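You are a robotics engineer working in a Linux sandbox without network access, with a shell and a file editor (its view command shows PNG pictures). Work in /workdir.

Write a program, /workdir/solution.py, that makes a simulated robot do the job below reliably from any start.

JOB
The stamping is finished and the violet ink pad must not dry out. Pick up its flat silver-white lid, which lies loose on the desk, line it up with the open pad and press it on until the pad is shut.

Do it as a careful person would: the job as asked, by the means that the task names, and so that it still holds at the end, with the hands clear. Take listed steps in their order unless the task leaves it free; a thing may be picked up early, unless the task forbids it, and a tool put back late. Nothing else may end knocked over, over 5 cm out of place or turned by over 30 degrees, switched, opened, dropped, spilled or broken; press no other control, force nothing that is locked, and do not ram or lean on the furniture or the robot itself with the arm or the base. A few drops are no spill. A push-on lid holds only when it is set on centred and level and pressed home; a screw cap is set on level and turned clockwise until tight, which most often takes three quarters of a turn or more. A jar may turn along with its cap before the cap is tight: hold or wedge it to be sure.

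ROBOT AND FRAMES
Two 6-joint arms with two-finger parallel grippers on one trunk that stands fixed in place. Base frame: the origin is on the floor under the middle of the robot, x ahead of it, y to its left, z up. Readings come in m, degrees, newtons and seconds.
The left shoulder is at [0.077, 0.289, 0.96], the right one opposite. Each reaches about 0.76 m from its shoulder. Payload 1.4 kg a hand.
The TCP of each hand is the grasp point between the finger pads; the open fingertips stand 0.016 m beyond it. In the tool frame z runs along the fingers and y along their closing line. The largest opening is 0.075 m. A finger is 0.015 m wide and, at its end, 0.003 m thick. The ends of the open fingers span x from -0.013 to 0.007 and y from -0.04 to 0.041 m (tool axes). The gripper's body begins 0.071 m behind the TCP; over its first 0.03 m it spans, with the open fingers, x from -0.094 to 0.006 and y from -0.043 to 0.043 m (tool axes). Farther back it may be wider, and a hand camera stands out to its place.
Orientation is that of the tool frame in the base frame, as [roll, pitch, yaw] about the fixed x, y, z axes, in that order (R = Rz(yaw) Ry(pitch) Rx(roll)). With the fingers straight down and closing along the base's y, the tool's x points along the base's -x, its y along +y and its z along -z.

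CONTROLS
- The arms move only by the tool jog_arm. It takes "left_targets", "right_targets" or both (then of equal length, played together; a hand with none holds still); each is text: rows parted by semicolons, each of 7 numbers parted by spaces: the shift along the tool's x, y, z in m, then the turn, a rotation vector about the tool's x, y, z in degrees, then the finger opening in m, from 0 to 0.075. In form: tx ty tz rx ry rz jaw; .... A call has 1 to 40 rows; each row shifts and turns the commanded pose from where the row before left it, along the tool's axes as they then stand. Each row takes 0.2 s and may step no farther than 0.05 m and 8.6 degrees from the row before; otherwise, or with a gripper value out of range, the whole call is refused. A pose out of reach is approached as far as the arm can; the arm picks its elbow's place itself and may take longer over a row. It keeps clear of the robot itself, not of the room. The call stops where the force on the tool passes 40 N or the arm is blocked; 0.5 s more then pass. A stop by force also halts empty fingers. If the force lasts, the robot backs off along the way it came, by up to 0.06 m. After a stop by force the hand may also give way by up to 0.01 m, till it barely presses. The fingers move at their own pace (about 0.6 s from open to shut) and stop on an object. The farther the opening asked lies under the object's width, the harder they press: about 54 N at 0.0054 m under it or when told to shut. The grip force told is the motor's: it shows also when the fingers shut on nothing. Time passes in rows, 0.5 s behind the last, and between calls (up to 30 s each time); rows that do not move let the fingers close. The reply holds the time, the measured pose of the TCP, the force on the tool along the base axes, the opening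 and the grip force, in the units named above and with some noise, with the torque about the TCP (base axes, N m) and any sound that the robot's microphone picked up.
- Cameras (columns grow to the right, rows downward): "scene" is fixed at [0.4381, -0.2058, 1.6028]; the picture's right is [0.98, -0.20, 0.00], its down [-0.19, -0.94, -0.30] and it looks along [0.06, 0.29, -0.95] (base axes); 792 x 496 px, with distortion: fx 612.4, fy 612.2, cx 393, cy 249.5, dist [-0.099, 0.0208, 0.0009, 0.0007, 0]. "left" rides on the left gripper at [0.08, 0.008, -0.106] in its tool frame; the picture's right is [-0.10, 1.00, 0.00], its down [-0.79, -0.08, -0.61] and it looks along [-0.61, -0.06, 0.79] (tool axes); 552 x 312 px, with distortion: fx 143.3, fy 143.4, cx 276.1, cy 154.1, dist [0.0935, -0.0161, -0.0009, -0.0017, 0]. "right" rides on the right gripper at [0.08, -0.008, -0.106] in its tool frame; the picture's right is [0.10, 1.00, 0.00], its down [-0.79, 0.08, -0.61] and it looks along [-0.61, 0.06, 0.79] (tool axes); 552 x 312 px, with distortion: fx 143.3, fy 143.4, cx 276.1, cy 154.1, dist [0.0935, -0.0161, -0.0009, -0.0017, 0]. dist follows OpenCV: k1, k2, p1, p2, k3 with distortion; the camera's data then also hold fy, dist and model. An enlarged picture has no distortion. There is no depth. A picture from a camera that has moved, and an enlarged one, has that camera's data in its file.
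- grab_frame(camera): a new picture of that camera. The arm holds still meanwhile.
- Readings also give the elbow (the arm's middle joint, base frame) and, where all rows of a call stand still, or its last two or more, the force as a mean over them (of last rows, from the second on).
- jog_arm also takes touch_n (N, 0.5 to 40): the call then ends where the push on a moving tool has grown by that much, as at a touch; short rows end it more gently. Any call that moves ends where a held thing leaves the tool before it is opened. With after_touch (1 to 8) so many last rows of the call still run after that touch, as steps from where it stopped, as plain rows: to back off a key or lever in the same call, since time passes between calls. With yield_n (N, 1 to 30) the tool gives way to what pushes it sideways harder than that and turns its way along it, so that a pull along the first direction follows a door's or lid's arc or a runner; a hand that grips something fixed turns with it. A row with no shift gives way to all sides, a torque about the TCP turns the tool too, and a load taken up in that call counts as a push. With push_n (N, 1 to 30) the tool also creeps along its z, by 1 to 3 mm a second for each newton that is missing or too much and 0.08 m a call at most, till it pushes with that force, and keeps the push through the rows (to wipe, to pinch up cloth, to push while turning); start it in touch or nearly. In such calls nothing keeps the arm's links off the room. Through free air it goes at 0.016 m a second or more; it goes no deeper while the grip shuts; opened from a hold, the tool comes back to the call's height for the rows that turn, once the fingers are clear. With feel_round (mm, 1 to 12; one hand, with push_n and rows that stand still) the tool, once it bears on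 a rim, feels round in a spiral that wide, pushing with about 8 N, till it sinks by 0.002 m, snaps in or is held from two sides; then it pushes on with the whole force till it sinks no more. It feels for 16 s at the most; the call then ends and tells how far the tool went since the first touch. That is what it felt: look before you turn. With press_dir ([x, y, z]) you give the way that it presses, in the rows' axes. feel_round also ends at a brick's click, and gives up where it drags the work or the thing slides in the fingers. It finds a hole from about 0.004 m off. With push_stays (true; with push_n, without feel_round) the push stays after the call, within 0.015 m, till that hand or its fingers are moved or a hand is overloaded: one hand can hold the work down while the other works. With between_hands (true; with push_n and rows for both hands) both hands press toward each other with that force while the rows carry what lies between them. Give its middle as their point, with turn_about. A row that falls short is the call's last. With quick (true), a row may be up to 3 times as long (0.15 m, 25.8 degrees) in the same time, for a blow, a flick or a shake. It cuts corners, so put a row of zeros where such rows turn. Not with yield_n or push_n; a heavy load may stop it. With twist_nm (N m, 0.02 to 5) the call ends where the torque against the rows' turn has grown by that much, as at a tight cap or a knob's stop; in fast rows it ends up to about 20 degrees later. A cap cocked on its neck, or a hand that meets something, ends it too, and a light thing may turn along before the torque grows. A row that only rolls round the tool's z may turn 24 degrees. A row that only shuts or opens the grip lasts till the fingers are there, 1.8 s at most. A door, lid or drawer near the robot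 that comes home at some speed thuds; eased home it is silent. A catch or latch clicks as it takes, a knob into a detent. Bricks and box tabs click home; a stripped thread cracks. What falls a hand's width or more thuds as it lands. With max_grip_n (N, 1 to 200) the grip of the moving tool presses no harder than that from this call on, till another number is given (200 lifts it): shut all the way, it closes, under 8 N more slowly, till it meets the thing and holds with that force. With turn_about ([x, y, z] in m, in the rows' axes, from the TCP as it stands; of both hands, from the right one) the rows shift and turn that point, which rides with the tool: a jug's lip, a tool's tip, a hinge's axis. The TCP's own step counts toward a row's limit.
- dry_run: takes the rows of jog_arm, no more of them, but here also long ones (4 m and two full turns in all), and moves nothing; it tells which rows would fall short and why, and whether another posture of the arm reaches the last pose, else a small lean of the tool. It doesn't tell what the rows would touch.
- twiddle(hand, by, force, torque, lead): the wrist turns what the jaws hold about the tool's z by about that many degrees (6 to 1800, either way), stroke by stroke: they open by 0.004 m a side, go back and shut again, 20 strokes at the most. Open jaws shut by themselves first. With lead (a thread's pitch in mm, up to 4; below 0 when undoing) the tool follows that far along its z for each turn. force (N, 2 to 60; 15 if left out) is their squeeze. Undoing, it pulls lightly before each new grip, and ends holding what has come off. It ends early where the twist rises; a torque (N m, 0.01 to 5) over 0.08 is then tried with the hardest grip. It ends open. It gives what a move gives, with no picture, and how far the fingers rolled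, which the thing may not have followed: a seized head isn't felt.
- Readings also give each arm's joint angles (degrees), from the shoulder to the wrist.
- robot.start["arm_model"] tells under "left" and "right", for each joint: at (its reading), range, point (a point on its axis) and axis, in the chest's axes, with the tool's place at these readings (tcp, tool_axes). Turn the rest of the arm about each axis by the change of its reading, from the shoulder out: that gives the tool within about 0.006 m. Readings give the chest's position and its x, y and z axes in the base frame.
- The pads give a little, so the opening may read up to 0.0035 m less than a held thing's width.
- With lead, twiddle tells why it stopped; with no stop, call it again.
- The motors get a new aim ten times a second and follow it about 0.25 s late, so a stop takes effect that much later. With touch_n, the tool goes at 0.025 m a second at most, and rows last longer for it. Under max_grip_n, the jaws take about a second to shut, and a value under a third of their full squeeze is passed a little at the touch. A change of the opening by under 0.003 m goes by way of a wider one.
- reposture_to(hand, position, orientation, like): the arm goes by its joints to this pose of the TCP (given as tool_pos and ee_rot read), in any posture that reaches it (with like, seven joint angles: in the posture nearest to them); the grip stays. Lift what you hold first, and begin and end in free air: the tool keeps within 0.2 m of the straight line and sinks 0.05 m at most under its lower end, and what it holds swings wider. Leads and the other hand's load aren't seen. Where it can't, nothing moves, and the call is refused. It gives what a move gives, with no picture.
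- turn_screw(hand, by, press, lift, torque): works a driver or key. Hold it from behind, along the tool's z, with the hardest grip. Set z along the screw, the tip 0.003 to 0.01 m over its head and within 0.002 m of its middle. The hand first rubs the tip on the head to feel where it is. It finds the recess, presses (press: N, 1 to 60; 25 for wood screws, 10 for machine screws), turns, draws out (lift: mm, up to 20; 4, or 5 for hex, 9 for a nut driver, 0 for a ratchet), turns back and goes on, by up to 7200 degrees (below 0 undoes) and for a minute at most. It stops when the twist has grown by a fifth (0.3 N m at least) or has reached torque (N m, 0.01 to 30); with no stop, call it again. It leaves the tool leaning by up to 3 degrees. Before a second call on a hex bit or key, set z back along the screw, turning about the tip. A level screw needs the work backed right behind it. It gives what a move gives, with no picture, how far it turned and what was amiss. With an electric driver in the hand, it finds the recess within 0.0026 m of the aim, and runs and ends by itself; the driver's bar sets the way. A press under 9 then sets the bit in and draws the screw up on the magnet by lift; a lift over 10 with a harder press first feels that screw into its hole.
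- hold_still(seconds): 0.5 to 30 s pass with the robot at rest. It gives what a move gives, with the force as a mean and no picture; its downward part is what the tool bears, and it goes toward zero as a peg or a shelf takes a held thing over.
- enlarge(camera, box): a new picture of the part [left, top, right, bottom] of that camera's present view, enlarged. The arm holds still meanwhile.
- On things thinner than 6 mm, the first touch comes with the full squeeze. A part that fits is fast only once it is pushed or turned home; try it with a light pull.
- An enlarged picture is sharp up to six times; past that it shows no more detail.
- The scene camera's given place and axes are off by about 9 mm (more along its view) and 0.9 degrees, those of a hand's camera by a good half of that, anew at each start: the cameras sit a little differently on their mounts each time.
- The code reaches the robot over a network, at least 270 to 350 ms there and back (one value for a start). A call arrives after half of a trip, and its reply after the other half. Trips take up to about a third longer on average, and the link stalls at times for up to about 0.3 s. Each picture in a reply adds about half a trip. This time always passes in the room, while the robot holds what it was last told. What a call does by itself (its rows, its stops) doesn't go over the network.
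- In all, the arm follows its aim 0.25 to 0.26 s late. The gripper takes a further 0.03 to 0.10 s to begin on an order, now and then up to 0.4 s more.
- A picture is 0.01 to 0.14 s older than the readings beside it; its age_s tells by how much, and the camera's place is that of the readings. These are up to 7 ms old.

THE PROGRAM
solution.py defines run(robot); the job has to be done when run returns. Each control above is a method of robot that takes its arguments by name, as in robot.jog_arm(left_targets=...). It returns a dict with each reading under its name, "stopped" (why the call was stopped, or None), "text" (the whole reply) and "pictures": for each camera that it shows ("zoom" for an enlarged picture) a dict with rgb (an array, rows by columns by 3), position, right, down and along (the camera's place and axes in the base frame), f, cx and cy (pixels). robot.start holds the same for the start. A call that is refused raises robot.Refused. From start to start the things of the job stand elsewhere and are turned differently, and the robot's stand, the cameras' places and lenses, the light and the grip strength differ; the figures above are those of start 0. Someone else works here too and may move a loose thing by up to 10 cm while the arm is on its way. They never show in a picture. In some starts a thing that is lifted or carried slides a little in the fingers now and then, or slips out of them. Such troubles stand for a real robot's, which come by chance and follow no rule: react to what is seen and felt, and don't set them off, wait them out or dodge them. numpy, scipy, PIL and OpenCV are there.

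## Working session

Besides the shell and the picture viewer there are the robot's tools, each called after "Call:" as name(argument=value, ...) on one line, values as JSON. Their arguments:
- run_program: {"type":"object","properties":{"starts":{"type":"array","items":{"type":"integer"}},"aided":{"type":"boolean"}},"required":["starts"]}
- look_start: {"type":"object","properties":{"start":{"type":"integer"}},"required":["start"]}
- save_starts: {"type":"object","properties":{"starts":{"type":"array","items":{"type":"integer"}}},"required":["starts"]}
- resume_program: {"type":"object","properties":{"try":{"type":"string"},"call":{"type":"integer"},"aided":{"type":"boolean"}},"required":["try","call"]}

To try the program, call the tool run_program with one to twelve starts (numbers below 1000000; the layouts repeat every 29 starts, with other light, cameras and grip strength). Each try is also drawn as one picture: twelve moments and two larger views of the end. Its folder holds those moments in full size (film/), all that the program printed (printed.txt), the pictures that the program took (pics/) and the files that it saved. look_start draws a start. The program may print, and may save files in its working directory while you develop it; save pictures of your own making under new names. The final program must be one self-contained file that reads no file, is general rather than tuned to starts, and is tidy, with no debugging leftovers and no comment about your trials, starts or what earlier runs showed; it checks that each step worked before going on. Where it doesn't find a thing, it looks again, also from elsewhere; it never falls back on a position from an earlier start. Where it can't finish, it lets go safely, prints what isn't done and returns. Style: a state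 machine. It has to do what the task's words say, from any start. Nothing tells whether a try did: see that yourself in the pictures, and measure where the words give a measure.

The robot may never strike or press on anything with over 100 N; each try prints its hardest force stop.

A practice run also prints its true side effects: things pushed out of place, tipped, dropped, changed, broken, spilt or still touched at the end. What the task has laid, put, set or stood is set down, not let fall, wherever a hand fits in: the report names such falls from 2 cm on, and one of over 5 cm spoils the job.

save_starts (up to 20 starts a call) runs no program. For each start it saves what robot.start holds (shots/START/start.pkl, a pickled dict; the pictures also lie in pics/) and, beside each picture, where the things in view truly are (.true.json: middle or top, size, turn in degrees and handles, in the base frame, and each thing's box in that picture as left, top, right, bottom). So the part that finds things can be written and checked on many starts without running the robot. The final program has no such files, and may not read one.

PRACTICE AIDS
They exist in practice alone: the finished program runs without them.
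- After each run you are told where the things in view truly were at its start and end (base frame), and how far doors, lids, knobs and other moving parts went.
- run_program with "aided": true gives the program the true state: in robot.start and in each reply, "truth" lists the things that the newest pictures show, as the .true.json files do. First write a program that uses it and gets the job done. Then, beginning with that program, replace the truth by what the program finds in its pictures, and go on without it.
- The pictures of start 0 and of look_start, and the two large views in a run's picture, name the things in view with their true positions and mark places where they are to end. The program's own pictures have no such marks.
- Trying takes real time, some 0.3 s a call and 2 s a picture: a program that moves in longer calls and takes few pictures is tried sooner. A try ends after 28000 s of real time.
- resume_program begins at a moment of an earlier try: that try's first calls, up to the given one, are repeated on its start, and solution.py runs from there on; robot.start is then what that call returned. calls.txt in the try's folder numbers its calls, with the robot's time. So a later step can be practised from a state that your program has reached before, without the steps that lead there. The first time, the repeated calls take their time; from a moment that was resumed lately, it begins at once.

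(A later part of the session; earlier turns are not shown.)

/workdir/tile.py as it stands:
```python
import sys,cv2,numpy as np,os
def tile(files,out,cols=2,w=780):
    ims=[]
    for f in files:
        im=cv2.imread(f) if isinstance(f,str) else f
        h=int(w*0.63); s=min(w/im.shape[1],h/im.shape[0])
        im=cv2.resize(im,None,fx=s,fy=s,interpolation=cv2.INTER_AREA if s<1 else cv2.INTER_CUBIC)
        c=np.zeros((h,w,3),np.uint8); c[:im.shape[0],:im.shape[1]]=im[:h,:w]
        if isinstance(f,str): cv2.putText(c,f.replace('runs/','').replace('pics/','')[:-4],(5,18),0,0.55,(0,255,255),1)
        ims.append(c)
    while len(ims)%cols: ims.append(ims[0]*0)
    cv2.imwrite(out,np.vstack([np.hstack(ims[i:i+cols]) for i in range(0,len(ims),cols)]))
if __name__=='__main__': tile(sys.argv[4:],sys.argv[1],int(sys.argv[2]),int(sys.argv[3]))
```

Call:
run_program(starts=[8,39,13,22,4,27], aided=true)

```text
start 8: the program ran to its end; ended at 100 s after 48 calls; force stops 0; side effects: none; picture: runs/017_start8/film.png
truly, at the start (base frame, m): violet ink pad middle [0.413, -0.049, 0.766], turned 60.0 degrees; lid of the violet ink pad middle [0.48, 0.08, 0.766], turned -90.0 degrees; teal smile stamp middle [0.503, -0.123, 0.782], turned -90.0 degrees; cover of the teal stamp middle [0.503, -0.123, 0.763], turned -90.0 degrees; pink wink stamp middle [0.538, -0.115, 0.782], turned -50.0 degrees; cover of the pink stamp middle [0.538, -0.115, 0.763], turned -50.0 degrees; cream heart stamp middle [0.571, -0.109, 0.782], turned -100.0 degrees; half stamped sheet middle [0.523, -0.241, 0.76], its own corners [[0.363, -0.155, 0.76], [0.389, -0.364, 0.76], [0.684, -0.327, 0.76], [0.658, -0.119, 0.761]], 100% lying open; cover of the cream stamp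 middle [0.571, -0.109, 0.763], turned -100.0 degrees
truly, at the end (base frame, m): violet ink pad middle [0.414, -0.053, 0.766], turned 59.0 degrees; lid of the violet ink pad middle [0.415, -0.051, 0.77], turned -121.0 degrees; half stamped sheet middle [0.523, -0.241, 0.76], its own corners [[0.363, -0.155, 0.76], [0.389, -0.364, 0.76], [0.684, -0.327, 0.76], [0.658, -0.119, 0.761]], 100% lying open; teal smile stamp middle [0.503, -0.123, 0.782], turned -90.0 degrees; cover of the teal stamp middle [0.503, -0.123, 0.763], turned -90.0 degrees; pink wink stamp middle [0.538, -0.115, 0.782], turned -50.0 degrees; cover of the pink stamp middle [0.538, -0.115, 0.763], turned -50.0 degrees
The pad is shut.
SP (left tilt 30 along -5 head -30) AG CAS <snap> release withdraw t=100

start 39: the program ran to its end; ended at 89 s after 42 calls; force stops 0; side effects: none; picture: runs/017_start39/film.png
truly, at the start (base frame, m): violet ink pad middle [0.535, -0.032, 0.766], turned -85.0 degrees; lid of the violet ink pad middle [0.48, 0.08, 0.766], turned -90.0 degrees; teal smile stamp middle [0.503, -0.123, 0.782], turned -90.0 degrees; cover of the teal stamp middle [0.503, -0.123, 0.763], turned -90.0 degrees; pink wink stamp middle [0.538, -0.115, 0.782], turned -50.0 degrees; cover of the pink stamp middle [0.538, -0.115, 0.763], turned -50.0 degrees; cream heart stamp middle [0.571, -0.109, 0.782], turned -100.0 degrees; cover of the cream stamp middle [0.571, -0.109, 0.763], turned -100.0 degrees; half stamped sheet middle [0.523, -0.241, 0.76], its own corners [[0.363, -0.155, 0.76], [0.389, -0.364, 0.76], [0.684, -0.327, 0.76], [0.658, -0.119, 0.761]], 100% lying open
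truly, at the end (base frame, m): violet ink pad middle [0.537, -0.029, 0.766], turned -84.0 degrees; half stamped sheet middle [0.523, -0.241, 0.76], its own corners [[0.363, -0.155, 0.76], [0.389, -0.364, 0.76], [0.684, -0.327, 0.76], [0.658, -0.119, 0.761]], 100% lying open; teal smile stamp middle [0.503, -0.123, 0.782], turned -90.0 degrees; cover of the teal stamp middle [0.503, -0.123, 0.763], turned -90.0 degrees; pink wink stamp middle [0.538, -0.115, 0.782], turned -50.0 degrees; cover of the pink stamp middle [0.538, -0.115, 0.763], turned -50.0 degrees
The pad is shut.
SP (right tilt 30 along -5 head 5) AG CAS <snap> release withdraw t=88

start 13: the program ran to its end; ended at 103 s after 50 calls; force stops 0; side effects: none; picture: runs/017_start13/film.png
truly, at the start (base frame, m): violet ink pad middle [0.473, -0.007, 0.766], turned -167.0 degrees; lid of the violet ink pad middle [0.53, 0.13, 0.766], turned -90.0 degrees; teal smile stamp middle [0.553, -0.073, 0.782], turned -90.0 degrees; cover of the teal stamp middle [0.553, -0.073, 0.763], turned -90.0 degrees; pink wink stamp middle [0.588, -0.065, 0.782], turned -50.0 degrees; cover of the pink stamp middle [0.588, -0.065, 0.763], turned -50.0 degrees; half stamped sheet middle [0.573, -0.191, 0.76], its own corners [[0.413, -0.105, 0.76], [0.439, -0.314, 0.76], [0.734, -0.277, 0.76], [0.708, -0.069, 0.761]], 100% lying open; cream heart stamp middle [0.621, -0.059, 0.782], turned -100.0 degrees; cover of the cream stamp middle [0.621, -0.059, 0.763], turned -100.0 degrees
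truly, at the end (base frame, m): violet ink pad middle [0.475, -0.011, 0.766], turned -166.0 degrees; lid of the violet ink pad middle [0.472, -0.012, 0.77], turned -166.0 degrees
The pad is shut.
SP (left tilt 30 along -5 head -77) AG CAS <snap> release withdraw t=103

start 22: the program ran to its end; ended at 148 s after 71 calls; force stops 0; side effects: none; picture: runs/017_start22/film.png
truly, at the start (base frame, m): violet ink pad middle [0.572, -0.029, 0.766], turned 100.0 degrees; lid of the violet ink pad middle [0.58, 0.08, 0.766], turned -90.0 degrees; teal smile stamp middle [0.603, -0.123, 0.782], turned -90.0 degrees; cover of the teal stamp middle [0.603, -0.123, 0.763], turned -90.0 degrees; pink wink stamp middle [0.638, -0.115, 0.782], turned -50.0 degrees; cover of the pink stamp middle [0.638, -0.115, 0.763], turned -50.0 degrees; half stamped sheet middle [0.623, -0.241, 0.76], its own corners [[0.463, -0.155, 0.76], [0.489, -0.364, 0.76], [0.784, -0.327, 0.76], [0.758, -0.119, 0.761]], 100% lying open; cream heart stamp middle [0.671, -0.109, 0.782], turned -100.0 degrees; cover of the cream stamp middle [0.671, -0.109, 0.763], turned -100.0 degrees
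truly, at the end (base frame, m): violet ink pad middle [0.576, -0.031, 0.766], turned 99.0 degrees
The pad is shut.
SP (left tilt 42 along -30 head 11) AG carry put_back SP (left tilt 42 along -30 head 11) AG CAS <snap> release withdraw t=148

start 4: the program ran to its end; ended at 366 s after 184 calls; force stops 0; side effects: violet pad was pushed out of place; picture: runs/017_start4/film.png
truly, at the start (base frame, m): violet ink pad middle [0.54, -0.07, 0.766], turned 158.0 degrees; lid of the violet ink pad middle [0.48, 0.03, 0.766], turned -90.0 degrees; teal smile stamp middle [0.503, -0.173, 0.782], turned -90.0 degrees; cover of the teal stamp middle [0.503, -0.173, 0.763], turned -90.0 degrees; pink wink stamp middle [0.538, -0.165, 0.782], turned -50.0 degrees; cover of the pink stamp middle [0.538, -0.165, 0.763], turned -50.0 degrees; cream heart stamp middle [0.571, -0.159, 0.782], turned -100.0 degrees; half stamped sheet middle [0.523, -0.291, 0.76], its own corners [[0.363, -0.205, 0.76], [0.389, -0.414, 0.76], [0.684, -0.377, 0.76], [0.658, -0.169, 0.761]], 100% lying open; cover of the cream stamp middle [0.571, -0.159, 0.763], turned -100.0 degrees
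truly, at the end (base frame, m): violet ink pad middle [0.586, -0.042, 0.766], turned 137.0 degrees; teal smile stamp middle [0.503, -0.173, 0.782], turned -90.0 degrees; cover of the teal stamp middle [0.503, -0.173, 0.763], turned -90.0 degrees; half stamped sheet middle [0.523, -0.291, 0.76], its own corners [[0.363, -0.205, 0.76], [0.389, -0.414, 0.76], [0.684, -0.377, 0.76], [0.658, -0.169, 0.761]], 100% lying open; pink wink stamp middle [0.538, -0.165, 0.782], turned -50.0 degrees; lid of the violet ink pad middle [0.465, 0.028, 0.766], turned -89.0 degrees; cover of the pink stamp middle [0.538, -0.165, 0.763], turned -50.0 degrees; cream heart stamp middle [0.571, -0.159, 0.782], turned -100.0 degrees
Not done: the lid could not be pressed home on the pad.
SP (right tilt 18 along -5 head 68) AG carry put_back SP (right tilt 39 along -30 head 67) AG carry align CAS CAS carry align carry align carry align carry align carry align carry align carry align carry align withdraw t=366

start 27: the program ran to its end; ended at 94 s after 46 calls; force stops 0; side effects: none; picture: runs/017_start27/film.png
truly, at the start (base frame, m): violet ink pad middle [0.428, -0.042, 0.766], turned 93.0 degrees; teal smile stamp middle [0.553, -0.123, 0.782], turned -90.0 degrees; cover of the teal stamp middle [0.553, -0.123, 0.763], turned -90.0 degrees; pink wink stamp middle [0.588, -0.115, 0.782], turned -50.0 degrees; lid of the violet ink pad middle [0.53, 0.08, 0.766], turned -90.0 degrees; cover of the pink stamp middle [0.588, -0.115, 0.763], turned -50.0 degrees; half stamped sheet middle [0.573, -0.241, 0.76], its own corners [[0.413, -0.155, 0.76], [0.439, -0.364, 0.76], [0.734, -0.327, 0.76], [0.708, -0.119, 0.761]], 100% lying open; cream heart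 stamp middle [0.621, -0.109, 0.782], turned -100.0 degrees; cover of the cream stamp middle [0.621, -0.109, 0.763], turned -100.0 degrees
truly, at the end (base frame, m): violet ink pad middle [0.429, -0.044, 0.766], turned 94.0 degrees; lid of the violet ink pad middle [0.429, -0.042, 0.77], turned -86.0 degrees; teal smile stamp middle [0.553, -0.123, 0.782], turned -90.0 degrees; half stamped sheet middle [0.573, -0.241, 0.76], its own corners [[0.413, -0.155, 0.76], [0.439, -0.364, 0.76], [0.734, -0.327, 0.76], [0.708, -0.119, 0.761]], 100% lying open
The pad is shut.
SP (left tilt 21 along -5 head 4) AG CAS <snap> release withdraw t=94
```

```bash
cd /workdir && cp solution.py mine/solution_017.py; grep -h TRIAL runs/017_start*/log.txt | sed 's/\.0\b//g' | cut -c1-200; sed 's/ vio(.*//' runs/017_start4/log.txt | cut -c1-140 | sed -n '4,92p'; echo; sed 's/ vio(.*//' runs/017_start22/log.txt | cut -c1-140 | sed -n '5,22p'
```

```text
TRIAL tip5.9 | hov[-5.8 -0.5 17.1 0.1 -1.6 0.2] T[-3.8 -0.9 15 1] F1 p0 | down[1.2 2.8 7.2 -2] T[0.6 0.1 5 1] F2 p4 | SNAP[1.9 3.8 6 -1.7] T[0.6 0.1 4 0] F2 p6
TRIAL tip6.8 | hov[-7.3 0.3 16.2 0.2 -1.3 -0.2] T[-7.7 0.1 16 1] F1 p0 | down[1.7 -1.1 5.5 -1.7] T[0.5 0.7 6 1] F2 p1 | SNAP[4.4 -2.9 5.4 -1.9] T[-0.5 0.8 4 1] F1 p5
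TRIAL tip7.2 | hov[-7.9 0.2 17.3 0 -1.3 -0.1] T[-8.9 0.2 18 2] F0 p0 | down[1.3 -1 4.4 -1.4] T[0.2 0.7 6 2] F2 p2 | SNAP[1.4 -1.8 3.1 -0.8] T[0.1 -0.3 4 0] F1 p2
TRIAL tip6.2 | hov[-8.2 0.1 14.8 -0.2 -1.2 -0.1] T[-9.1 1.1 15 1] F1 p0 | down[2.2 0.8 5.6 -1.6] T[-0.3 -0.7 5 1] F3 p3 | SNAP[2.8 1.2 4.7 -1.3] T[-0.3 -0.7 4 0] F3 p4
TRIAL tip7.7 | hov[-6.2 0.3 16 -0.3 -1.2 0.1] T[-6.7 0 17 2] F1 p0 | down[1.1 -0.8 5.3 -1.4] T[0 -0.1 6 2] F2 p1 | fail[3.6 -2.2 5.7 -2] T[0 -0.1 6 2] F1 p4
TRIAL tip7.7 | hov[-6.3 0 16.5 0.3 -1.4 0.2] T[-7.6 -0.4 17 2] F0 p0 | down[1.4 -0.8 5.4 -1.7] T[0 -0.1 6 2] F3 p1 | fail[3.1 -1.9 5 -2.1] T[0 -0.1 6 2] F2 p3
TRIAL tip6.6 | hov[-7.6 -0.1 17 0.2 -1.5 -0] T[-7.7 -1 16 0] F2 p0 | down[4.1 -1.2 7.6 -2.3] T[0.4 -0.9 7 1] F4 p4 | SNAP[3.7 -0.5 4.5 -1.7] T[-0.2 -0.1 4 0] F3 p4
PLAN t=4
   PLAN right tilt 18 along -5 head 68
APPROACH t=20
   CAL True [-2.6 -1.4 2.3 0.0 0.0 0.0]
   3 lid [480.2 21.7 757.5 -1.9 1.4 -0.8] s0.85 n242 tip [-17.0 -3.6 82.1 19.9]
GRASP t=22
   4 lid [482.9 21.6 758.9 -1.9 1.3 -1.0] s0.86 n241 tip [-7.9 0.8 55.4 18.0]
   5 lid [482.7 22.1 758.3 -1.8 1.2 -0.8] s0.85 n241 tip [-3.9 1.0 40.0 18.5]
   6 lid [483.1 22.5 758.5 -1.8 1.3 -1.0] s0.80 n241 tip [-3.5 1.4 14.2 18.4]
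   7 lid [483.0 22.6 758.4 -1.9 1.3 -1.1] s0.80 n240 tip [-5.2 -0.6 8.5 17.9]
   8 lid [482.9 21.5 758.7 -2.1 1.3 -1.1] s0.85 n215 tip [-5.4 0.2 7.8 17.8] 
   9 lid [478.8 17.8 784.7 -3.4 2.8 -1.2] s0.86 n215 tip [-5.4 0.2 7.8 17.8] 
CARRY t=46
   10 lid [540.1 -77.1 803.3 -0.1 0.5 68.2] s0.81 n217 tip [-5.5 -0.1 8.3 18.2] 
   11 pad [629.4 -65.0 753.8 2.1 0.9 66.1] s0.84 n82 WALL [-47.9 76.7 45.8 -2.2 -0.3 2.1] T[-49.7 77.4 47.0 2.0] 
PUT_BACK t=51
SURVEY t=65
   12 lid [453.4 16.3 759.4 -0.3 0.8 1.1] s0.85 n217 tip [-270.4 -291.0 216.1 1.0]
   13 pad [617.6 -69.6 757.9 -0.8 0.4 66.6] s0.83 n98 
PLAN t=72
   PLAN right tilt 39 along -30 head 67
APPROACH t=88
   CAL True [-2.6 -1.4 2.4 0.0 0.0 0.1]
   14 lid [472.1 17.7 752.2 -1.3 1.0 0.6] s0.77 n243 tip [-51.1 -1.7 85.1 40.1]
GRASP t=89
   15 lid [471.5 17.7 754.3 -1.2 1.3 0.5] s0.76 n243 tip [-30.5 -0.5 55.1 39.3]
   16 lid [471.1 18.1 754.6 -1.5 1.1 -0.0] s0.73 n243 tip [-30.0 -1.1 32.3 39.1]
   17 lid [472.2 18.6 754.6 -1.4 0.8 -0.0] s0.72 n243 tip [-30.5 -0.1 9.7 38.7]
   18 lid [472.0 17.9 754.9 -1.4 0.8 0.6] s0.71 n218 tip [-30.5 0.5 7.9 38.9]
   19 lid [471.8 18.3 755.1 -1.4 0.8 0.4] s0.74 n196 tip [-30.5 0.1 7.6 39.0] 
   20 lid [466.6 12.7 782.1 -2.7 2.2 0.7] s0.77 n198 tip [-30.7 -0.2 7.7 38.9] 
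CARRY t=114
   21 lid [642.4 -67.4 807.4 -1.1 -0.2 66.4] s0.74 n198 tip [-30.3 -0.2 7.6 39.0] 
   22 pad [630.7 -60.4 754.9 2.2 0.3 66.1] s0.86 n72 WALL [-1.9 -11.9 52.6 -3.3 -0.5 0.4] T[-4.4 -9.7 49.0 3.0] 
ALIGN t=120
   23 lid [630.3 -62.2 777.5 2.7 0.9 65.7] s0.75 n183 tip [-30.2 0.0 7.6 39.0] 
   23 pad [631.1 -58.3 755.2 2.2 0.5 66.0] s0.89 n38 WALL [-4.1 0.2 22.6 0.5 0.4 -0.3] T[-4.4 0.1 23.0 0.0] 
   24 lid [633.0 -59.5 783.2 2.0 0.7 66.2] s0.79 n183 tip [-30.2 0.0 7.5 39.1] 
   24 pad [631.2 -58.1 755.2 2.2 0.5 66.1] s0.89 n44 WALL [-0.7 -1.2 28.3 -0.2 0.3 0.1] T[-1.3 -1.8 28.0 0.0] 
   25 lid [627.0 -63.9 769.1 2.7 -1.2 66.2] s0.66 n192 tip [-31.2 -0.1 7.9 38.8] 
   25 pad [631.0 -58.7 754.1 2.2 0.3 66.1] s0.24 n32 WALL [-6.3 2.0 13.7 0.5 -1.5 0.2] T[-4.9 3.1 15.0 2.0] 
CARRY t=136
   26 lid [636.0 -60.1 803.9 1.5 -0.1 66.0] s0.72 n198 tip [-30.3 -0.0 7.6 38.9] 
   27 pad [630.6 -61.3 755.3 2.2 0.2 63.9] s0.89 n68 WALL [3.3 -4.1 48.6 -0.7 -0.3 2.1] T[3.1 -1.9 49.0 1.0] 
ALIGN t=139
   28 lid [632.4 -61.4 781.4 2.2 0.2 64.0] s0.79 n183 tip [-30.1 0.0 7.5 39.0] 
   28 pad [630.4 -61.5 755.2 2.1 0.2 63.8] s0.87 n43 WALL [0.8 -0.8 26.3 0.0 -0.0 0.2] T[0.5 -1.0 27.0 0.0] 
   29 lid [631.5 -61.6 781.5 2.3 0.1 64.1] s0.79 n183 tip [-30.2 0.1 7.5 39.0] 
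   29 pad [630.7 -61.5 755.0 2.1 0.2 63.8] s0.84 n43 WALL [0.2 -0.0 26.5 0.2 -0.1 0.3] T[0.0 -0.1 27.0 1.0] 
   30 lid [629.8 -67.4 771.9 2.1 -1.3 63.8] s0.68 n188 tip [-30.1 0.0 7.5 38.9] 
   30 pad [630.6 -61.8 754.6 2.2 0.2 63.8] s0.76 n33 WALL [-5.5 -1.2 16.0 -0.0 -1.5 0.1] T[-5.8 -1.8 18.0 2.0] 
   31 lid [628.2 -67.3 770.8 1.9 -0.9 63.8] s0.67 n189 tip [-30.4 -0.0 7.7 38.9] 
   31 pad [630.7 -61.8 754.7 2.2 0.2 63.8] s0.75 n32 WALL [-6.1 0.3 15.0 -0.3 -1.2 0.1] T[-6.7 0.0 17.0 2.0] 
SEAT t=159
   32 lid [627.8 -61.2 780.3 3.1 -0.1 63.4] s0.70 n196 tip [-30.3 0.0 7.6 39.0] 
TRIAL tip7.7 | hov[-6.2 0.3 16.0 -0.3 -1.2 0.1] T[-6.7 0.0 17.0 2.0] F1 p0 | down[1.1 -0.8 5.3 -1.4] T[0.0 -0.1 6.0 2.0] F2 p1 | fail[3.6 -2
CARRY t=169
   33 lid [630.8 -62.1 794.1 2.7 0.5 63.6] s0.72 n196 tip [-30.3 -0.0 7.6 39.0] 
   34 pad [625.3 -60.2 753.9 2.4 0.2 63.8] s0.88 n56 WALL [0.6 -3.9 40.6 0.3 0.2 -0.2] T[1.8 -3.7 40.0 1.0] 
ALIGN t=172
   35 lid [627.1 -60.5 780.9 2.5 0.3 63.9] s0.78 n183 tip [-30.2 0.0 7.6 39.1] 
   35 pad [625.1 -62.1 755.0 2.2 0.3 63.6] s0.76 n44 WALL [2.2 -0.3 25.9 0.3 0.1 0.3] T[2.3 -0.1 26.0 1.0] 
   36 lid [627.3 -62.5 781.9 2.0 0.3 63.6] s0.78 n183 tip [-30.2 -0.0 7.6 39.1] 
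   36 pad [625.0 -62.0 754.8 2.2 0.3 63.5] s0.77 n44 WALL [0.5 -1.3 27.3 -0.1 0.1 0.0] T[-0.4 -1.4 28.0 0.0] 
   37 lid [622.8 -68.1 771.1 2.5 -1.2 63.7] s0.69 n189 tip [-30.5 0.0 7.7 39.0] 
   37 pad [625.1 -62.2 754.6 2.2 0.3 63.5] s0.62 n32 WALL [-6.3 -0.1 15.3 0.3 -1.4 0.2] T[-7.6 -0.4 17.0 2.0] 
SEAT t=188
   38 lid [621.9 -61.2 777.2 3.7 -0.1 63.2] s0.70 n195 tip [-30.3 -0.0 7.6 39.3] 
TRIAL tip7.7 | hov[-6.3 0.0 16.5 0.3 -1.4 0.2] T[-7.6 -0.4 17.0 2.0] F0 p0 | down[1.4 -0.8 5.4 -1.7] T[0.0 -0.1 6.0 2.0] F3 p1 | fail[3.1 -1
CARRY t=198
   39 lid [625.8 -62.6 791.1 3.0 0.4 64.1] s0.71 n196 tip [-30.6 -0.1 7.7 39.2] 
   40 pad [621.9 -60.5 753.6 2.4 0.3 63.7] s0.88 n54 WALL [-0.4 -3.1 37.8 0.6 0.2 0.3] T[0.4 -3.2 37.0 1.0] 
ALIGN t=200
   41 lid [623.2 -59.7 781.0 2.3 0.3 63.8] s0.77 n180 tip [-30.3 -0.1 7.5 39.3] 
   41 pad [622.0 -59.9 753.3 2.9 0.4 63.6] s0.74 n45 WALL [0.5 0.2 27.7 -0.5 -0.1 0.3] T[2.3 -0.1 27.0 0.0] 
   42 lid [622.9 -59.9 778.1 2.9 0.3 63.3] s0.77 n182 tip [-30.2 0.0 7.6 39.3] 
   42 pad [622.1 -60.3 753.6 2.9 0.4 63.7] s0.68 n44 WALL [0.5 1.0 24.4 0.1 -0.1 -0.4] T[1.8 0.8 24.0 1.0] 
   43 lid [620.6 -65.8 770.4 2.9 -0.8 63.7] s0.69 n188 tip [-30.7 -0.1 7.7 39.3] 
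   43 pad [622.3 -60.3 753.8 2.8 0.4 63.8] s0.46 n33 WALL [-5.7 -0.0 15.5 0.1 -1.3 -0.0] T[-4.9 0.9 16.0 2.0] 
CARRY t=216
   44 lid [624.5 -62.4 798.1 2.8 0.2 63.8] s0.72 n196 tip [-30.2 -0.1 7.6 39.3] 
   45 pad [621.5 -60.0 753.2 2.5 0.5 63.7] s0.89 n62 WALL [-1.2 -1.8 44.7 0.3 -0.3 0.1] T[0.5 -1.0 43.0 1.0] 
ALIGN t=219
   46 lid [622.8 -60.7 779.3 2.7 0.9 63.8] s0.78 n182 tip [-30.0 0.0 7.4 39.4] 
   46 pad [622.3 -59.9 753.4 2.9 0.6 63.6] s0.74 n44 WALL [-0.7 0.4 26.2 -0.2 0.3 0.1] T[0.9 0.4 25.0 0.0] 
   47 lid [625.0 -59.0 780.9 2.8 0.6 63.7] s0.78 n181 tip [-30.1 0.0 7.5 39.4] 
   47 pad [622.3 -60.0 753.7 2.9 0.6 63.6] s0.74 n45 WALL [1.8 -0.6 27.3 -0.2 0.1 0.1] T[3.6 -0.5 26.0 1.0] 
   48 lid [622.5 -66.1 771.0 2.7 -1.1 63.5] s0.67 n187 tip [-30.6 0.0 7.7 39.3] 
   48 pad [622.4 -60.1 753.7 2.9 0.6 63.7] s0.43 n34 WALL [-5.5 -1.7 16.0 -0.2 -1.7 -0.1] T[-4.9 -1.4 17.0 2.0] 

   PLAN left tilt 42 along -30 head 11
APPROACH t=21
   CAL True [-1.3 -6.2 2.2 -0.0 0.1 -0.1]
   3 lid [582.5 84.7 754.6 2.6 1.2 0.2] s0.73 n242 tip [-19.3 -15.6 86.0 43.5]
GRASP t=22
   4 lid [583.2 85.7 754.8 2.7 1.1 0.2] s0.70 n242 tip [-29.8 -2.2 64.6 42.6]
   5 lid [583.5 83.4 754.7 2.8 0.8 0.1] s0.72 n242 tip [-30.1 1.8 34.5 41.6]
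   6 lid [584.3 82.2 754.6 3.0 0.6 0.2] s0.65 n218 tip [-30.5 0.5 9.7 41.7]
   7 lid [584.2 82.0 754.9 3.0 0.5 0.2] s0.63 n213 tip [-30.7 0.4 7.6 42.1]
   8 lid [583.9 82.3 755.2 3.0 0.9 -0.2] s0.62 n172 tip [-31.2 0.1 5.3 42.0] 
   9 lid [580.0 85.0 781.3 4.0 2.2 0.5] s0.69 n173 tip [-31.3 -0.1 5.3 42.1] 
CARRY t=48
PUT_BACK t=48
SURVEY t=57
   10 lid [612.3 84.4 749.6 -0.3 -0.6 -0.0] s0.87 n265 tip [-417.2 175.4 235.4 -0.0]
   11 pad [586.0 -41.0 751.0 -0.2 -1.9 10.5] s0.87 n98 
PLAN t=64
   PLAN left tilt 42 along -30 head 11
```

```bash
cd /workdir && sed 's/ vio(.*//' runs/017_start4/log.txt | cut -c1-140 | sed -n '93,170p' | grep " pad \|^[A-Z]" | head -48; python3 tile.py mine/a4.png 3 620 runs/017_start4/d025.jpg runs/017_start4/d031.jpg runs/017_start4/d043.jpg runs/017_start4/d047.jpg runs/017_start4/d048.jpg runs/017_start4/d068.jpg
```

```text
CARRY t=235
   50 pad [621.7 -60.0 753.3 2.4 0.5 63.7] s0.89 n55 WALL [-2.3 -0.8 39.7 1.1 0.3 0.3] T[-0.9 -0.5 39.0 1.0] 
ALIGN t=238
   51 pad [621.8 -60.1 753.3 2.8 0.6 63.6] s0.76 n46 WALL [1.0 -0.7 28.8 -0.6 -0.3 0.1] T[2.3 -0.1 28.0 0.0] 
   52 pad [622.0 -60.2 753.4 2.9 0.6 63.6] s0.73 n44 WALL [0.6 -0.1 27.5 -0.1 0.1 -0.2] T[2.3 -0.1 26.0 1.0] 
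   53 pad [622.2 -60.2 753.7 2.8 0.6 63.7] s0.42 n30 WALL [-7.2 0.8 13.8 0.6 -1.4 0.0] T[-6.2 1.3 14.0 2.0] 
CARRY t=254
   55 pad [622.0 -60.2 753.7 2.4 0.5 63.8] s0.89 n52 WALL [-2.7 1.4 37.2 0.9 0.2 -0.1] T[-1.8 1.3 36.0 1.0] 
ALIGN t=257
   56 pad [622.1 -62.1 754.5 2.4 0.5 63.6] s0.73 n44 WALL [1.7 0.9 24.1 0.2 0.2 0.4] T[1.8 0.8 24.0 0.0] 
   57 pad [621.6 -62.0 754.8 2.4 0.6 63.4] s0.75 n45 WALL [1.2 -1.5 27.8 -0.2 -0.3 0.2] T[0.9 -1.9 28.0 0.0] 
   58 pad [621.7 -62.4 754.5 2.4 0.5 63.5] s0.55 n31 WALL [-6.3 0.4 14.0 0.0 -1.1 -0.1] T[-6.7 0.0 15.0 1.0] 
CARRY t=272
   60 pad [621.7 -60.1 753.1 2.4 0.4 63.8] s0.89 n58 WALL [-3.4 -0.9 42.7 0.5 0.0 0.1] T[-1.8 -0.9 41.0 1.0] 
ALIGN t=275
   61 pad [622.1 -62.1 754.7 2.3 0.5 63.5] s0.74 n44 WALL [2.3 -0.4 26.1 0.2 -0.2 0.1] T[1.4 -0.5 27.0 0.0] 
   62 pad [622.1 -62.2 754.5 2.3 0.5 63.5] s0.72 n42 WALL [0.6 -1.3 25.4 -0.1 0.0 -0.2] T[0.5 -1.0 26.0 0.0] 
   63 pad [621.9 -62.3 754.4 2.3 0.5 63.5] s0.57 n32 WALL [-6.9 0.6 15.4 0.2 -1.5 0.0] T[-8.0 0.5 17.0 2.0] 
CARRY t=292
   65 pad [621.3 -60.0 753.3 2.4 0.5 63.7] s0.88 n58 WALL [-2.2 -1.4 42.7 -0.0 -0.3 0.0] T[-0.9 -0.5 42.0 0.0] 
ALIGN t=294
   66 pad [621.9 -62.0 754.7 2.3 0.5 63.6] s0.71 n43 WALL [1.0 0.7 24.4 0.1 0.4 0.1] T[0.9 0.4 24.0 0.0] 
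   67 pad [622.0 -62.2 754.5 2.3 0.6 63.5] s0.75 n46 WALL [1.3 -0.0 28.3 -0.0 0.0 0.3] T[0.9 0.4 29.0 0.0] 
   68 pad [621.9 -62.2 754.5 2.3 0.6 63.5] s0.55 n34 WALL [-5.9 -0.9 16.0 0.1 -1.4 -0.1] T[-6.2 -0.9 17.0 2.0] 
CARRY t=310
   70 pad [621.6 -60.0 753.4 2.4 0.5 63.8] s0.89 n55 WALL [-3.8 -1.2 40.4 0.4 0.1 -0.3] T[-1.8 -0.9 39.0 1.0] 
ALIGN t=313
   71 pad [621.9 -60.2 753.6 2.7 0.6 63.7] s0.71 n44 WALL [-0.5 0.8 26.9 -0.2 -0.1 0.2] T[1.4 1.7 26.0 0.0] 
   72 pad [622.0 -60.1 753.6 2.8 0.6 63.6] s0.74 n44 WALL [0.7 -1.3 26.9 -0.3 -0.3 0.3] T[2.3 -0.1 26.0 0.0] 
   73 pad [622.2 -60.3 753.6 2.8 0.6 63.7] s0.42 n32 WALL [-4.9 -0.0 14.8 0.3 -1.4 0.2] T[-4.9 0.9 16.0 2.0] 
CARRY t=329
   75 pad [621.8 -59.8 753.4 2.4 0.5 63.8] s0.89 n53 WALL [-3.1 0.3 37.8 0.8 0.4 -0.5] T[-1.3 0.4 37.0 1.0] 
ALIGN t=332
   76 pad [622.3 -60.1 753.3 2.7 0.4 63.8] s0.77 n45 WALL [0.5 -0.6 28.4 -0.4 0.4 0.0] T[2.3 -0.1 27.0 0.0] 
   77 pad [622.1 -60.2 753.8 2.6 0.4 63.8] s0.70 n45 WALL [1.1 0.3 24.6 0.4 -0.0 -0.0] T[1.8 0.8 24.0 1.0] 
   78 pad [622.3 -60.4 753.8 2.6 0.4 63.9] s0.46 n30 WALL [-6.0 -0.1 13.2 0.1 -1.4 0.2] T[-5.8 0.4 14.0 2.0] 
WITHDRAW t=347
```

View /workdir/mine/a4.png

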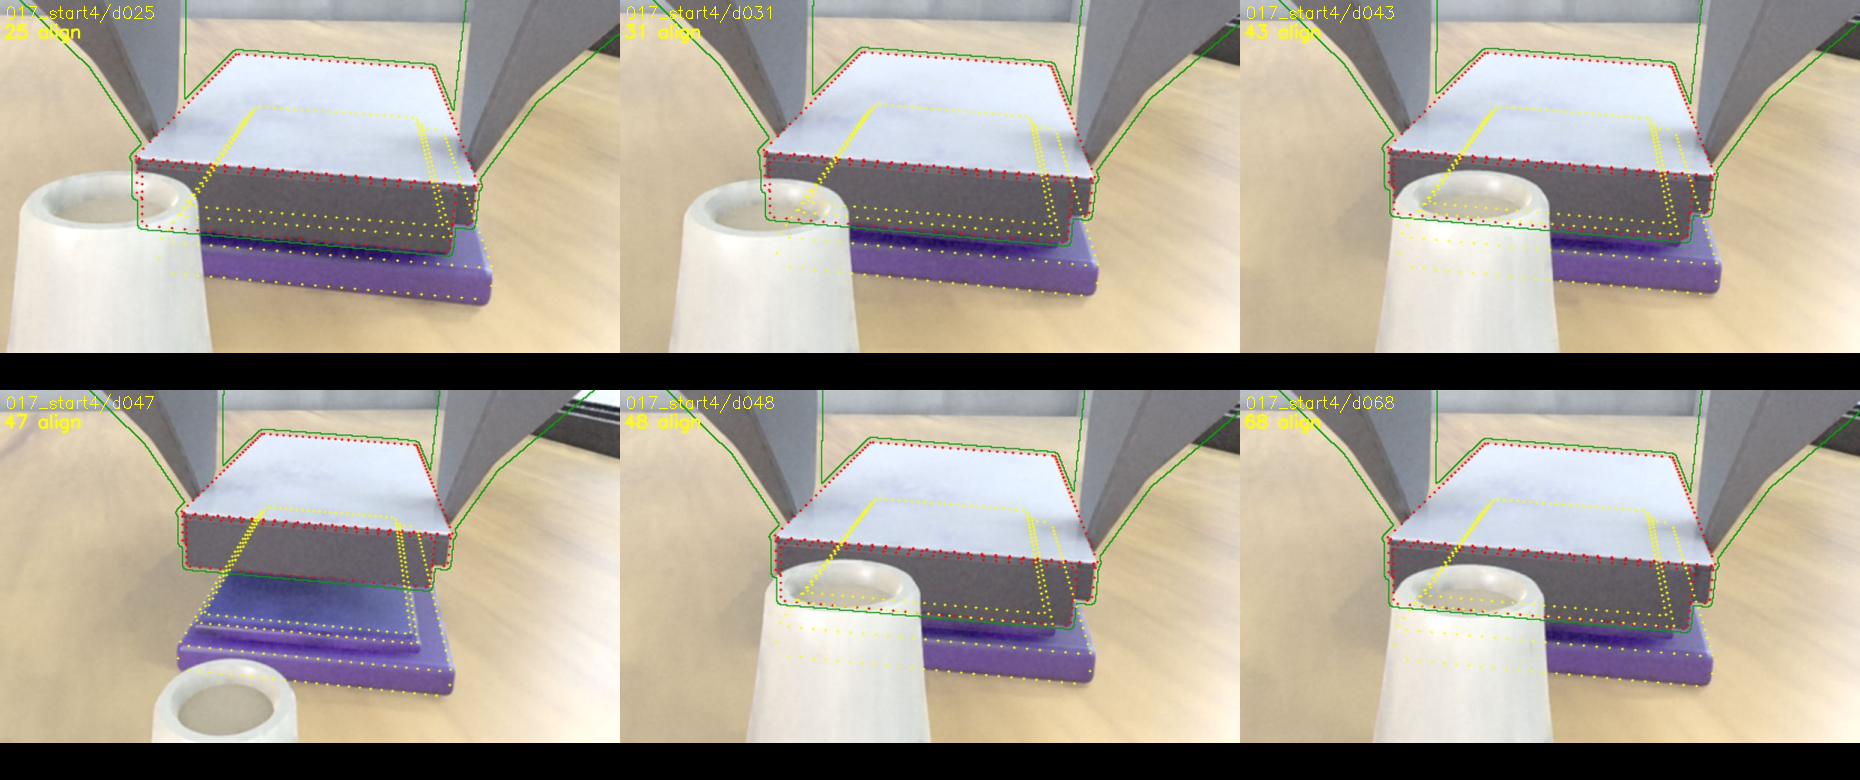

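```bash
cd /workdir && ls && wc -l src/*.py && cat src/g_job.py
```

```text
build.py
bundle.py
calib.py
core.py
devlib.py
dv.py
ev.py
kin.py
mine
mont.py
o0.txt
o1.txt
ortho.py
pics
probe.py
probe2.py
probe3.py
runs
shots
solution.py
src
start0
summ.py
t1.py
t10.py
t11.py
t12.py
t13.py
t14.py
t15.py
t16.py
t17.py
t18.py
t19.py
t2.py
t20.py
t21.py
t22.py
t3.py
t30.py
t31.py
t32.py
t33.py
t4.py
t5.py
t6.py
t7.py
t8.py
t9.py
tile.py
   75 src/a_geometry.py
   91 src/b_shapes.py
  245 src/c_vision.py
   58 src/d_kinematics.py
  130 src/e_arm.py
   63 src/f_plan.py
  251 src/g_job.py
  913 total


# ---------------------------------------------------------------- the job

DESK = level((0.52, 0.0, 0.76), 0)      # where to search; the cameras measure the true height
PARKS = {"left": level((0.19, 0.26, 0.98), -10 * DEG), "right": level((0.19, -0.28, 0.98), 5 * DEG)}
LOOKOUTS = {"left": level((0.47, 0.08, 0.87), -20 * DEG), "right": level((0.47, -0.08, 0.89), 20 * DEG)}
# The lid comes down a slope, a little short and with its near end a little low. So its near wall
# passes the pad's end, and its far wall slides on the pad's ledge until it drops over the other end.
SLOPE = np.array([0.5, 0, -1])
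PITCH = 1.5 * DEG
LANDING = np.array([-1.8, 0, 5.4]) * MM     # where the near wall is when the far one meets the ledge
HOVER = inclined(*LANDING - SLOPE * 10 * MM, PITCH)
PRESS_FORCE = 15
MOST_VISITS = 12


class Job:
    """The state machine. Each state is a method that gives the next one.

    lid and pad are the parts' poses as last seen, with x pointing the way the hand faces them.
    """

    def __init__(self, robot):
        self.robot = robot
        self.arms = [Arm(robot, side) for side in PARKS]
        self.overhead = Camera(robot, "scene")
        self.lid = self.pad = self.home = self.grip = None
        self.pad_way = None             # where the pad's own x points: its tray is off its middle
        self.held = None                # the lid's pose in the tool frame, while the hand holds it
        self.clutter = np.zeros((0, 3))
        self.shut = False

    def run(self):
        state, visits = self.survey, Counter()
        while state:
            visits[state.__name__] += 1
            if visits[state.__name__] > MOST_VISITS:
                state = self.withdraw
            try:
                state = state()
            except (Upset, self.robot.Refused):
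                state = self.recover if state != self.withdraw else None
        print("The pad is shut." if self.shut else "Not done: the lid could not be pressed home on the pad.")

    # states

    def survey(self):
        """Find both parts from overhead, else with the hands' cameras."""
        self.park()
        lid = search(self.overhead.look, LID, DESK, 0.28)
        pad = search(past(self.overhead.look, lid and lid.pose), PAD, DESK, 0.28)
        picture = self.overhead.look()
        for arm in self.arms:
            if lid is None or pad is None:
                self.arm = arm
                arm.swing(LOOKOUTS[arm.side] @ leaning(15 * DEG))
                arm.calibrate()
                lid, pad = lid or search(arm.look, LID, DESK, 0.28), pad or search(arm.look, PAD, DESK, 0.28)
                self.park()
        if pad:
            self.pad, self.pad_way = pad.pose, pad.way
        if lid is None or self.pad is None:
            return self.survey
        self.lid, self.pad = (level((*place[:2, 3], DESK[2, 3]), heading_of(place)) for place in (lid.pose, self.pad))
        if self.home is None:
            picture.cover(LID, self.lid, 9)
            picture.cover(PAD, self.pad, 9)
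            self.home, self.clutter = self.lid, picture.clutter(DESK, 0.28)
        return self.plan

    def plan(self):
        """Choose the arm and the grip, and bring that hand over the lid."""
        plan = choose_plan(self.arms, self.lid, self.pad, self.clutter)
        if plan is None:
            return self.withdraw
        self.arm, self.grip, self.lid, self.pad = plan
        self.arm.swing(shift(z=0.11) @ self.lid @ self.grip)
        return self.approach

    def approach(self):
        """Find the lid with the hand's camera. What the overhead camera was off by goes for the pad too."""
        arm = self.arm
        arm.move(shift(z=0.065) @ self.lid @ self.grip)
        arm.calibrate()
        lid = search(arm.look, LID, self.lid, 0.1, support=0.58)
        if lid is None or not arm.calibrated or distance(lid.pose, self.lid) > 0.04:
            return self.recover
        self.pad = shift(*(lid.pose - self.lid)[:3, 3]) @ self.pad
        self.lid = facing(lid.pose, self.lid[:3, 0])
        return self.grasp

    def grasp(self):
        """Come down step by step with a finger on each long side of the lid, grip it and lift it."""
        arm = self.arm
        arm.opening = 0.071
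        for height in (0.05, 0.025, 0.002, 0, 0, 0, 0):
            arm.settle(self.lid @ shift(z=height) @ self.grip)
            self.watch_lid()
            miss = (inverse(self.lid) @ arm.tool @ TIP - self.grip @ TIP)[:3, 3]
            if (abs(miss) < np.array([4, 3, 1.0]) * MM).all():
                break
        arm.set_fingers(0.0, max_grip_n=40)
        self.held = inverse(arm.tool) @ self.lid
        self.watch_lid()
        arm.rise(0.03)
        self.watch_lid()
        return self.carry

    def carry(self):
        """Hold the lid over the pad and find the pad under it. If it isn't there, look from the sides."""
        if not self.well_held():
            return self.put_back
        for view in choose_views(self.arm, self.pad, inverse(self.held), self.clutter):
            self.fly(self.pad @ view)
            self.watch_lid()
            pad = search(past(self.arm.look, self.lid), PAD, self.pad, 0.18, self.pad_way)
            if pad:
                self.pad, self.pad_way = facing(pad.pose, self.pad[:3, 0]), pad.way
                if room_over(self.arm, self.pad, inverse(self.held)) < 0:
                    break
                return self.align if distance(self.pad, self.lid) < 0.035 else self.carry
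        return self.put_back

    def align(self):
        """Measure the pad from close by, then hover low over it until the lid is in line."""
        for doubt in (3, 2):
            pad = self.hover(shift(z=0.027), doubt)
            if pad is None:
                return self.carry
            self.pad = pad
        for _ in range(10):
            pad = self.hover(HOVER, 0.8)
            if pad is None or not self.well_held():
                return self.carry
            if (abs(offset(pad @ HOVER, self.lid)) < np.array([2.0, 0.7, 3.0, 0.7, 0.6, 0.7]) * ROW_UNITS).all():
                break
        self.pad = pad
        return self.seat

    def seat(self):
        """Slide the lid into its place and press until it snaps home."""
        arm = self.arm
        x, _, z = (inverse(self.pad @ shift(-END)) @ self.lid @ shift(-END))[:3, 3]
        back = inverse(self.pad @ inclined(x, 0, z, PITCH)) @ arm.aim
        arm.snapped = False
        arm.move(*(self.pad @ inclined(*place, PITCH) @ back for place in (LANDING, LANDING + SLOPE * 5 * MM)), pace=0.002)
        if offset(self.pad, arm.tool @ self.held)[2] < SHUT + 6 * MM:
            arm.press(-self.pad[:3, 2], PRESS_FORCE)
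        if arm.snapped:
            return self.release
        arm.rise(0.025)
        self.watch_lid()
        return self.carry

    def release(self):
        """Let go, and see that the lid stays down and level on the pad."""
        self.let_go()
        self.watch_lid()
        way = offset(self.pad, self.lid)
        self.shut = way[2] < SHUT + 4 * MM and np.hypot(*way[3:5]) < 4 * DEG
        return self.withdraw if self.shut else self.survey

    def put_back(self):
        """Lay the lid on the desk again, clear of the pad, to begin afresh."""
        self.lay_down()
        return self.survey

    def recover(self):
        """After something unforeseen: draw back, and begin afresh."""
        if not self.holding():
            self.held, self.arm.opening = None, WIDE
        self.arm.rise(0.02)
        return self.put_back if self.holding() else self.survey

    def withdraw(self):
        if self.holding():
            self.lay_down()
        self.park()

    # steps that the states share

    def holding(self):
        return self.held is not None and 0.054 < self.arm.gap < 0.064

    def well_held(self):
        """Whether the lid sits in the fingers as planned, near enough to set it on."""
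        miss = offset(self.grip @ TIP, inverse(self.held) @ TIP)
        x, _, z = (inverse(self.held) @ TIP)[:3, 3]
        return 5.3 * MM < z < 10 * MM and -38 * MM < x < 5 * MM and np.linalg.norm(miss[3:]) < 8 * DEG

    def park(self):
        for arm in self.arms:
            arm.opening = WIDE
            rise = DESK[2, 3] + 0.13 - arm.aim[2, 3]
            if rise > 0:
                arm.move(shift(z=rise) @ arm.aim)
            arm.swing(PARKS[arm.side] @ leaning(0))

    def fly(self, place):
        """Carry the lid to a place: low, so that it could not fall far, unless something stands in the way."""
        arm, end = self.arm, place @ inverse(self.held)
        way = [arm.aim @ step(offset(arm.aim, end) * share) for share in np.linspace(0, 1, 9)]
        if any(crowding(self.clutter, tool @ self.held, 0.11, 0.08) == 1 for tool in way[1:-1]):
            arm.move(*(shift(z=0.022) @ tool for tool in (way[0], end)), end, pace=0.015)
        else:
            arm.move(end, pace=0.015)

    def hover(self, place, doubt):
        """Hold the lid at a place in the pad's frame and measure both. Gives the pad's pose, if it is still there."""
        self.arm.settle(self.pad @ place @ inverse(self.held), self.pad[:3, :3] @ SLOPE)
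        picture = self.watch_lid(PAD.corners(self.pad))
        picture.cover(LID, self.lid, 2)
        fit = picture.locate(PAD, self.pad, spread(MM, MM, 0.4 * DEG, 0.6 * DEG) * doubt ** 2, self.pad_way)
        return fit.pose if fit.support > 0.6 or fit.count < 8 else None

    def lay_down(self):
        away = unit((self.home - self.pad)[:3, 3] * [1, 1, 0]) * max(0.125 - distance(self.home, self.pad), 0)
        place = facing(shift(*away) @ self.home, self.lid[:3, 0])
        place[2, 3] = self.pad[2, 3]
        self.fly(shift(z=0.035) @ place)
        self.arm.move(shift(z=-0.008) @ place @ inverse(self.held), pace=0.004)
        self.let_go()

    def let_go(self):
        """Open the fingers without leaning on anything, and rise."""
        arm = self.arm
        self.lid, self.held = arm.tool @ self.held, None
        arm.set_fingers(WIDE)
        arm.rise(0.04)

    def watch_lid(self, others=()):
        """Measure the lid anew, held or lying. Gives the picture."""
        arm = self.arm
        if self.held is not None:
            if not self.holding():
                raise Upset("the lid is not in the hand")
            self.lid = arm.tool @ self.held
        picture = arm.look([*LID.corners(self.lid), *others])
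        for doubt in (1, 3):
            fit = picture.locate(LID, self.lid, spread(3 * MM, 3 * MM, 2 * DEG, DEG) * doubt ** 2)
            if fit.support > 0.55:
                self.lid = fit.pose
                self.held = None if self.held is None else inverse(arm.tool) @ self.lid
                return picture
        raise Upset("the lid is not where it was")


def run(robot):
    Job(robot).run()
```

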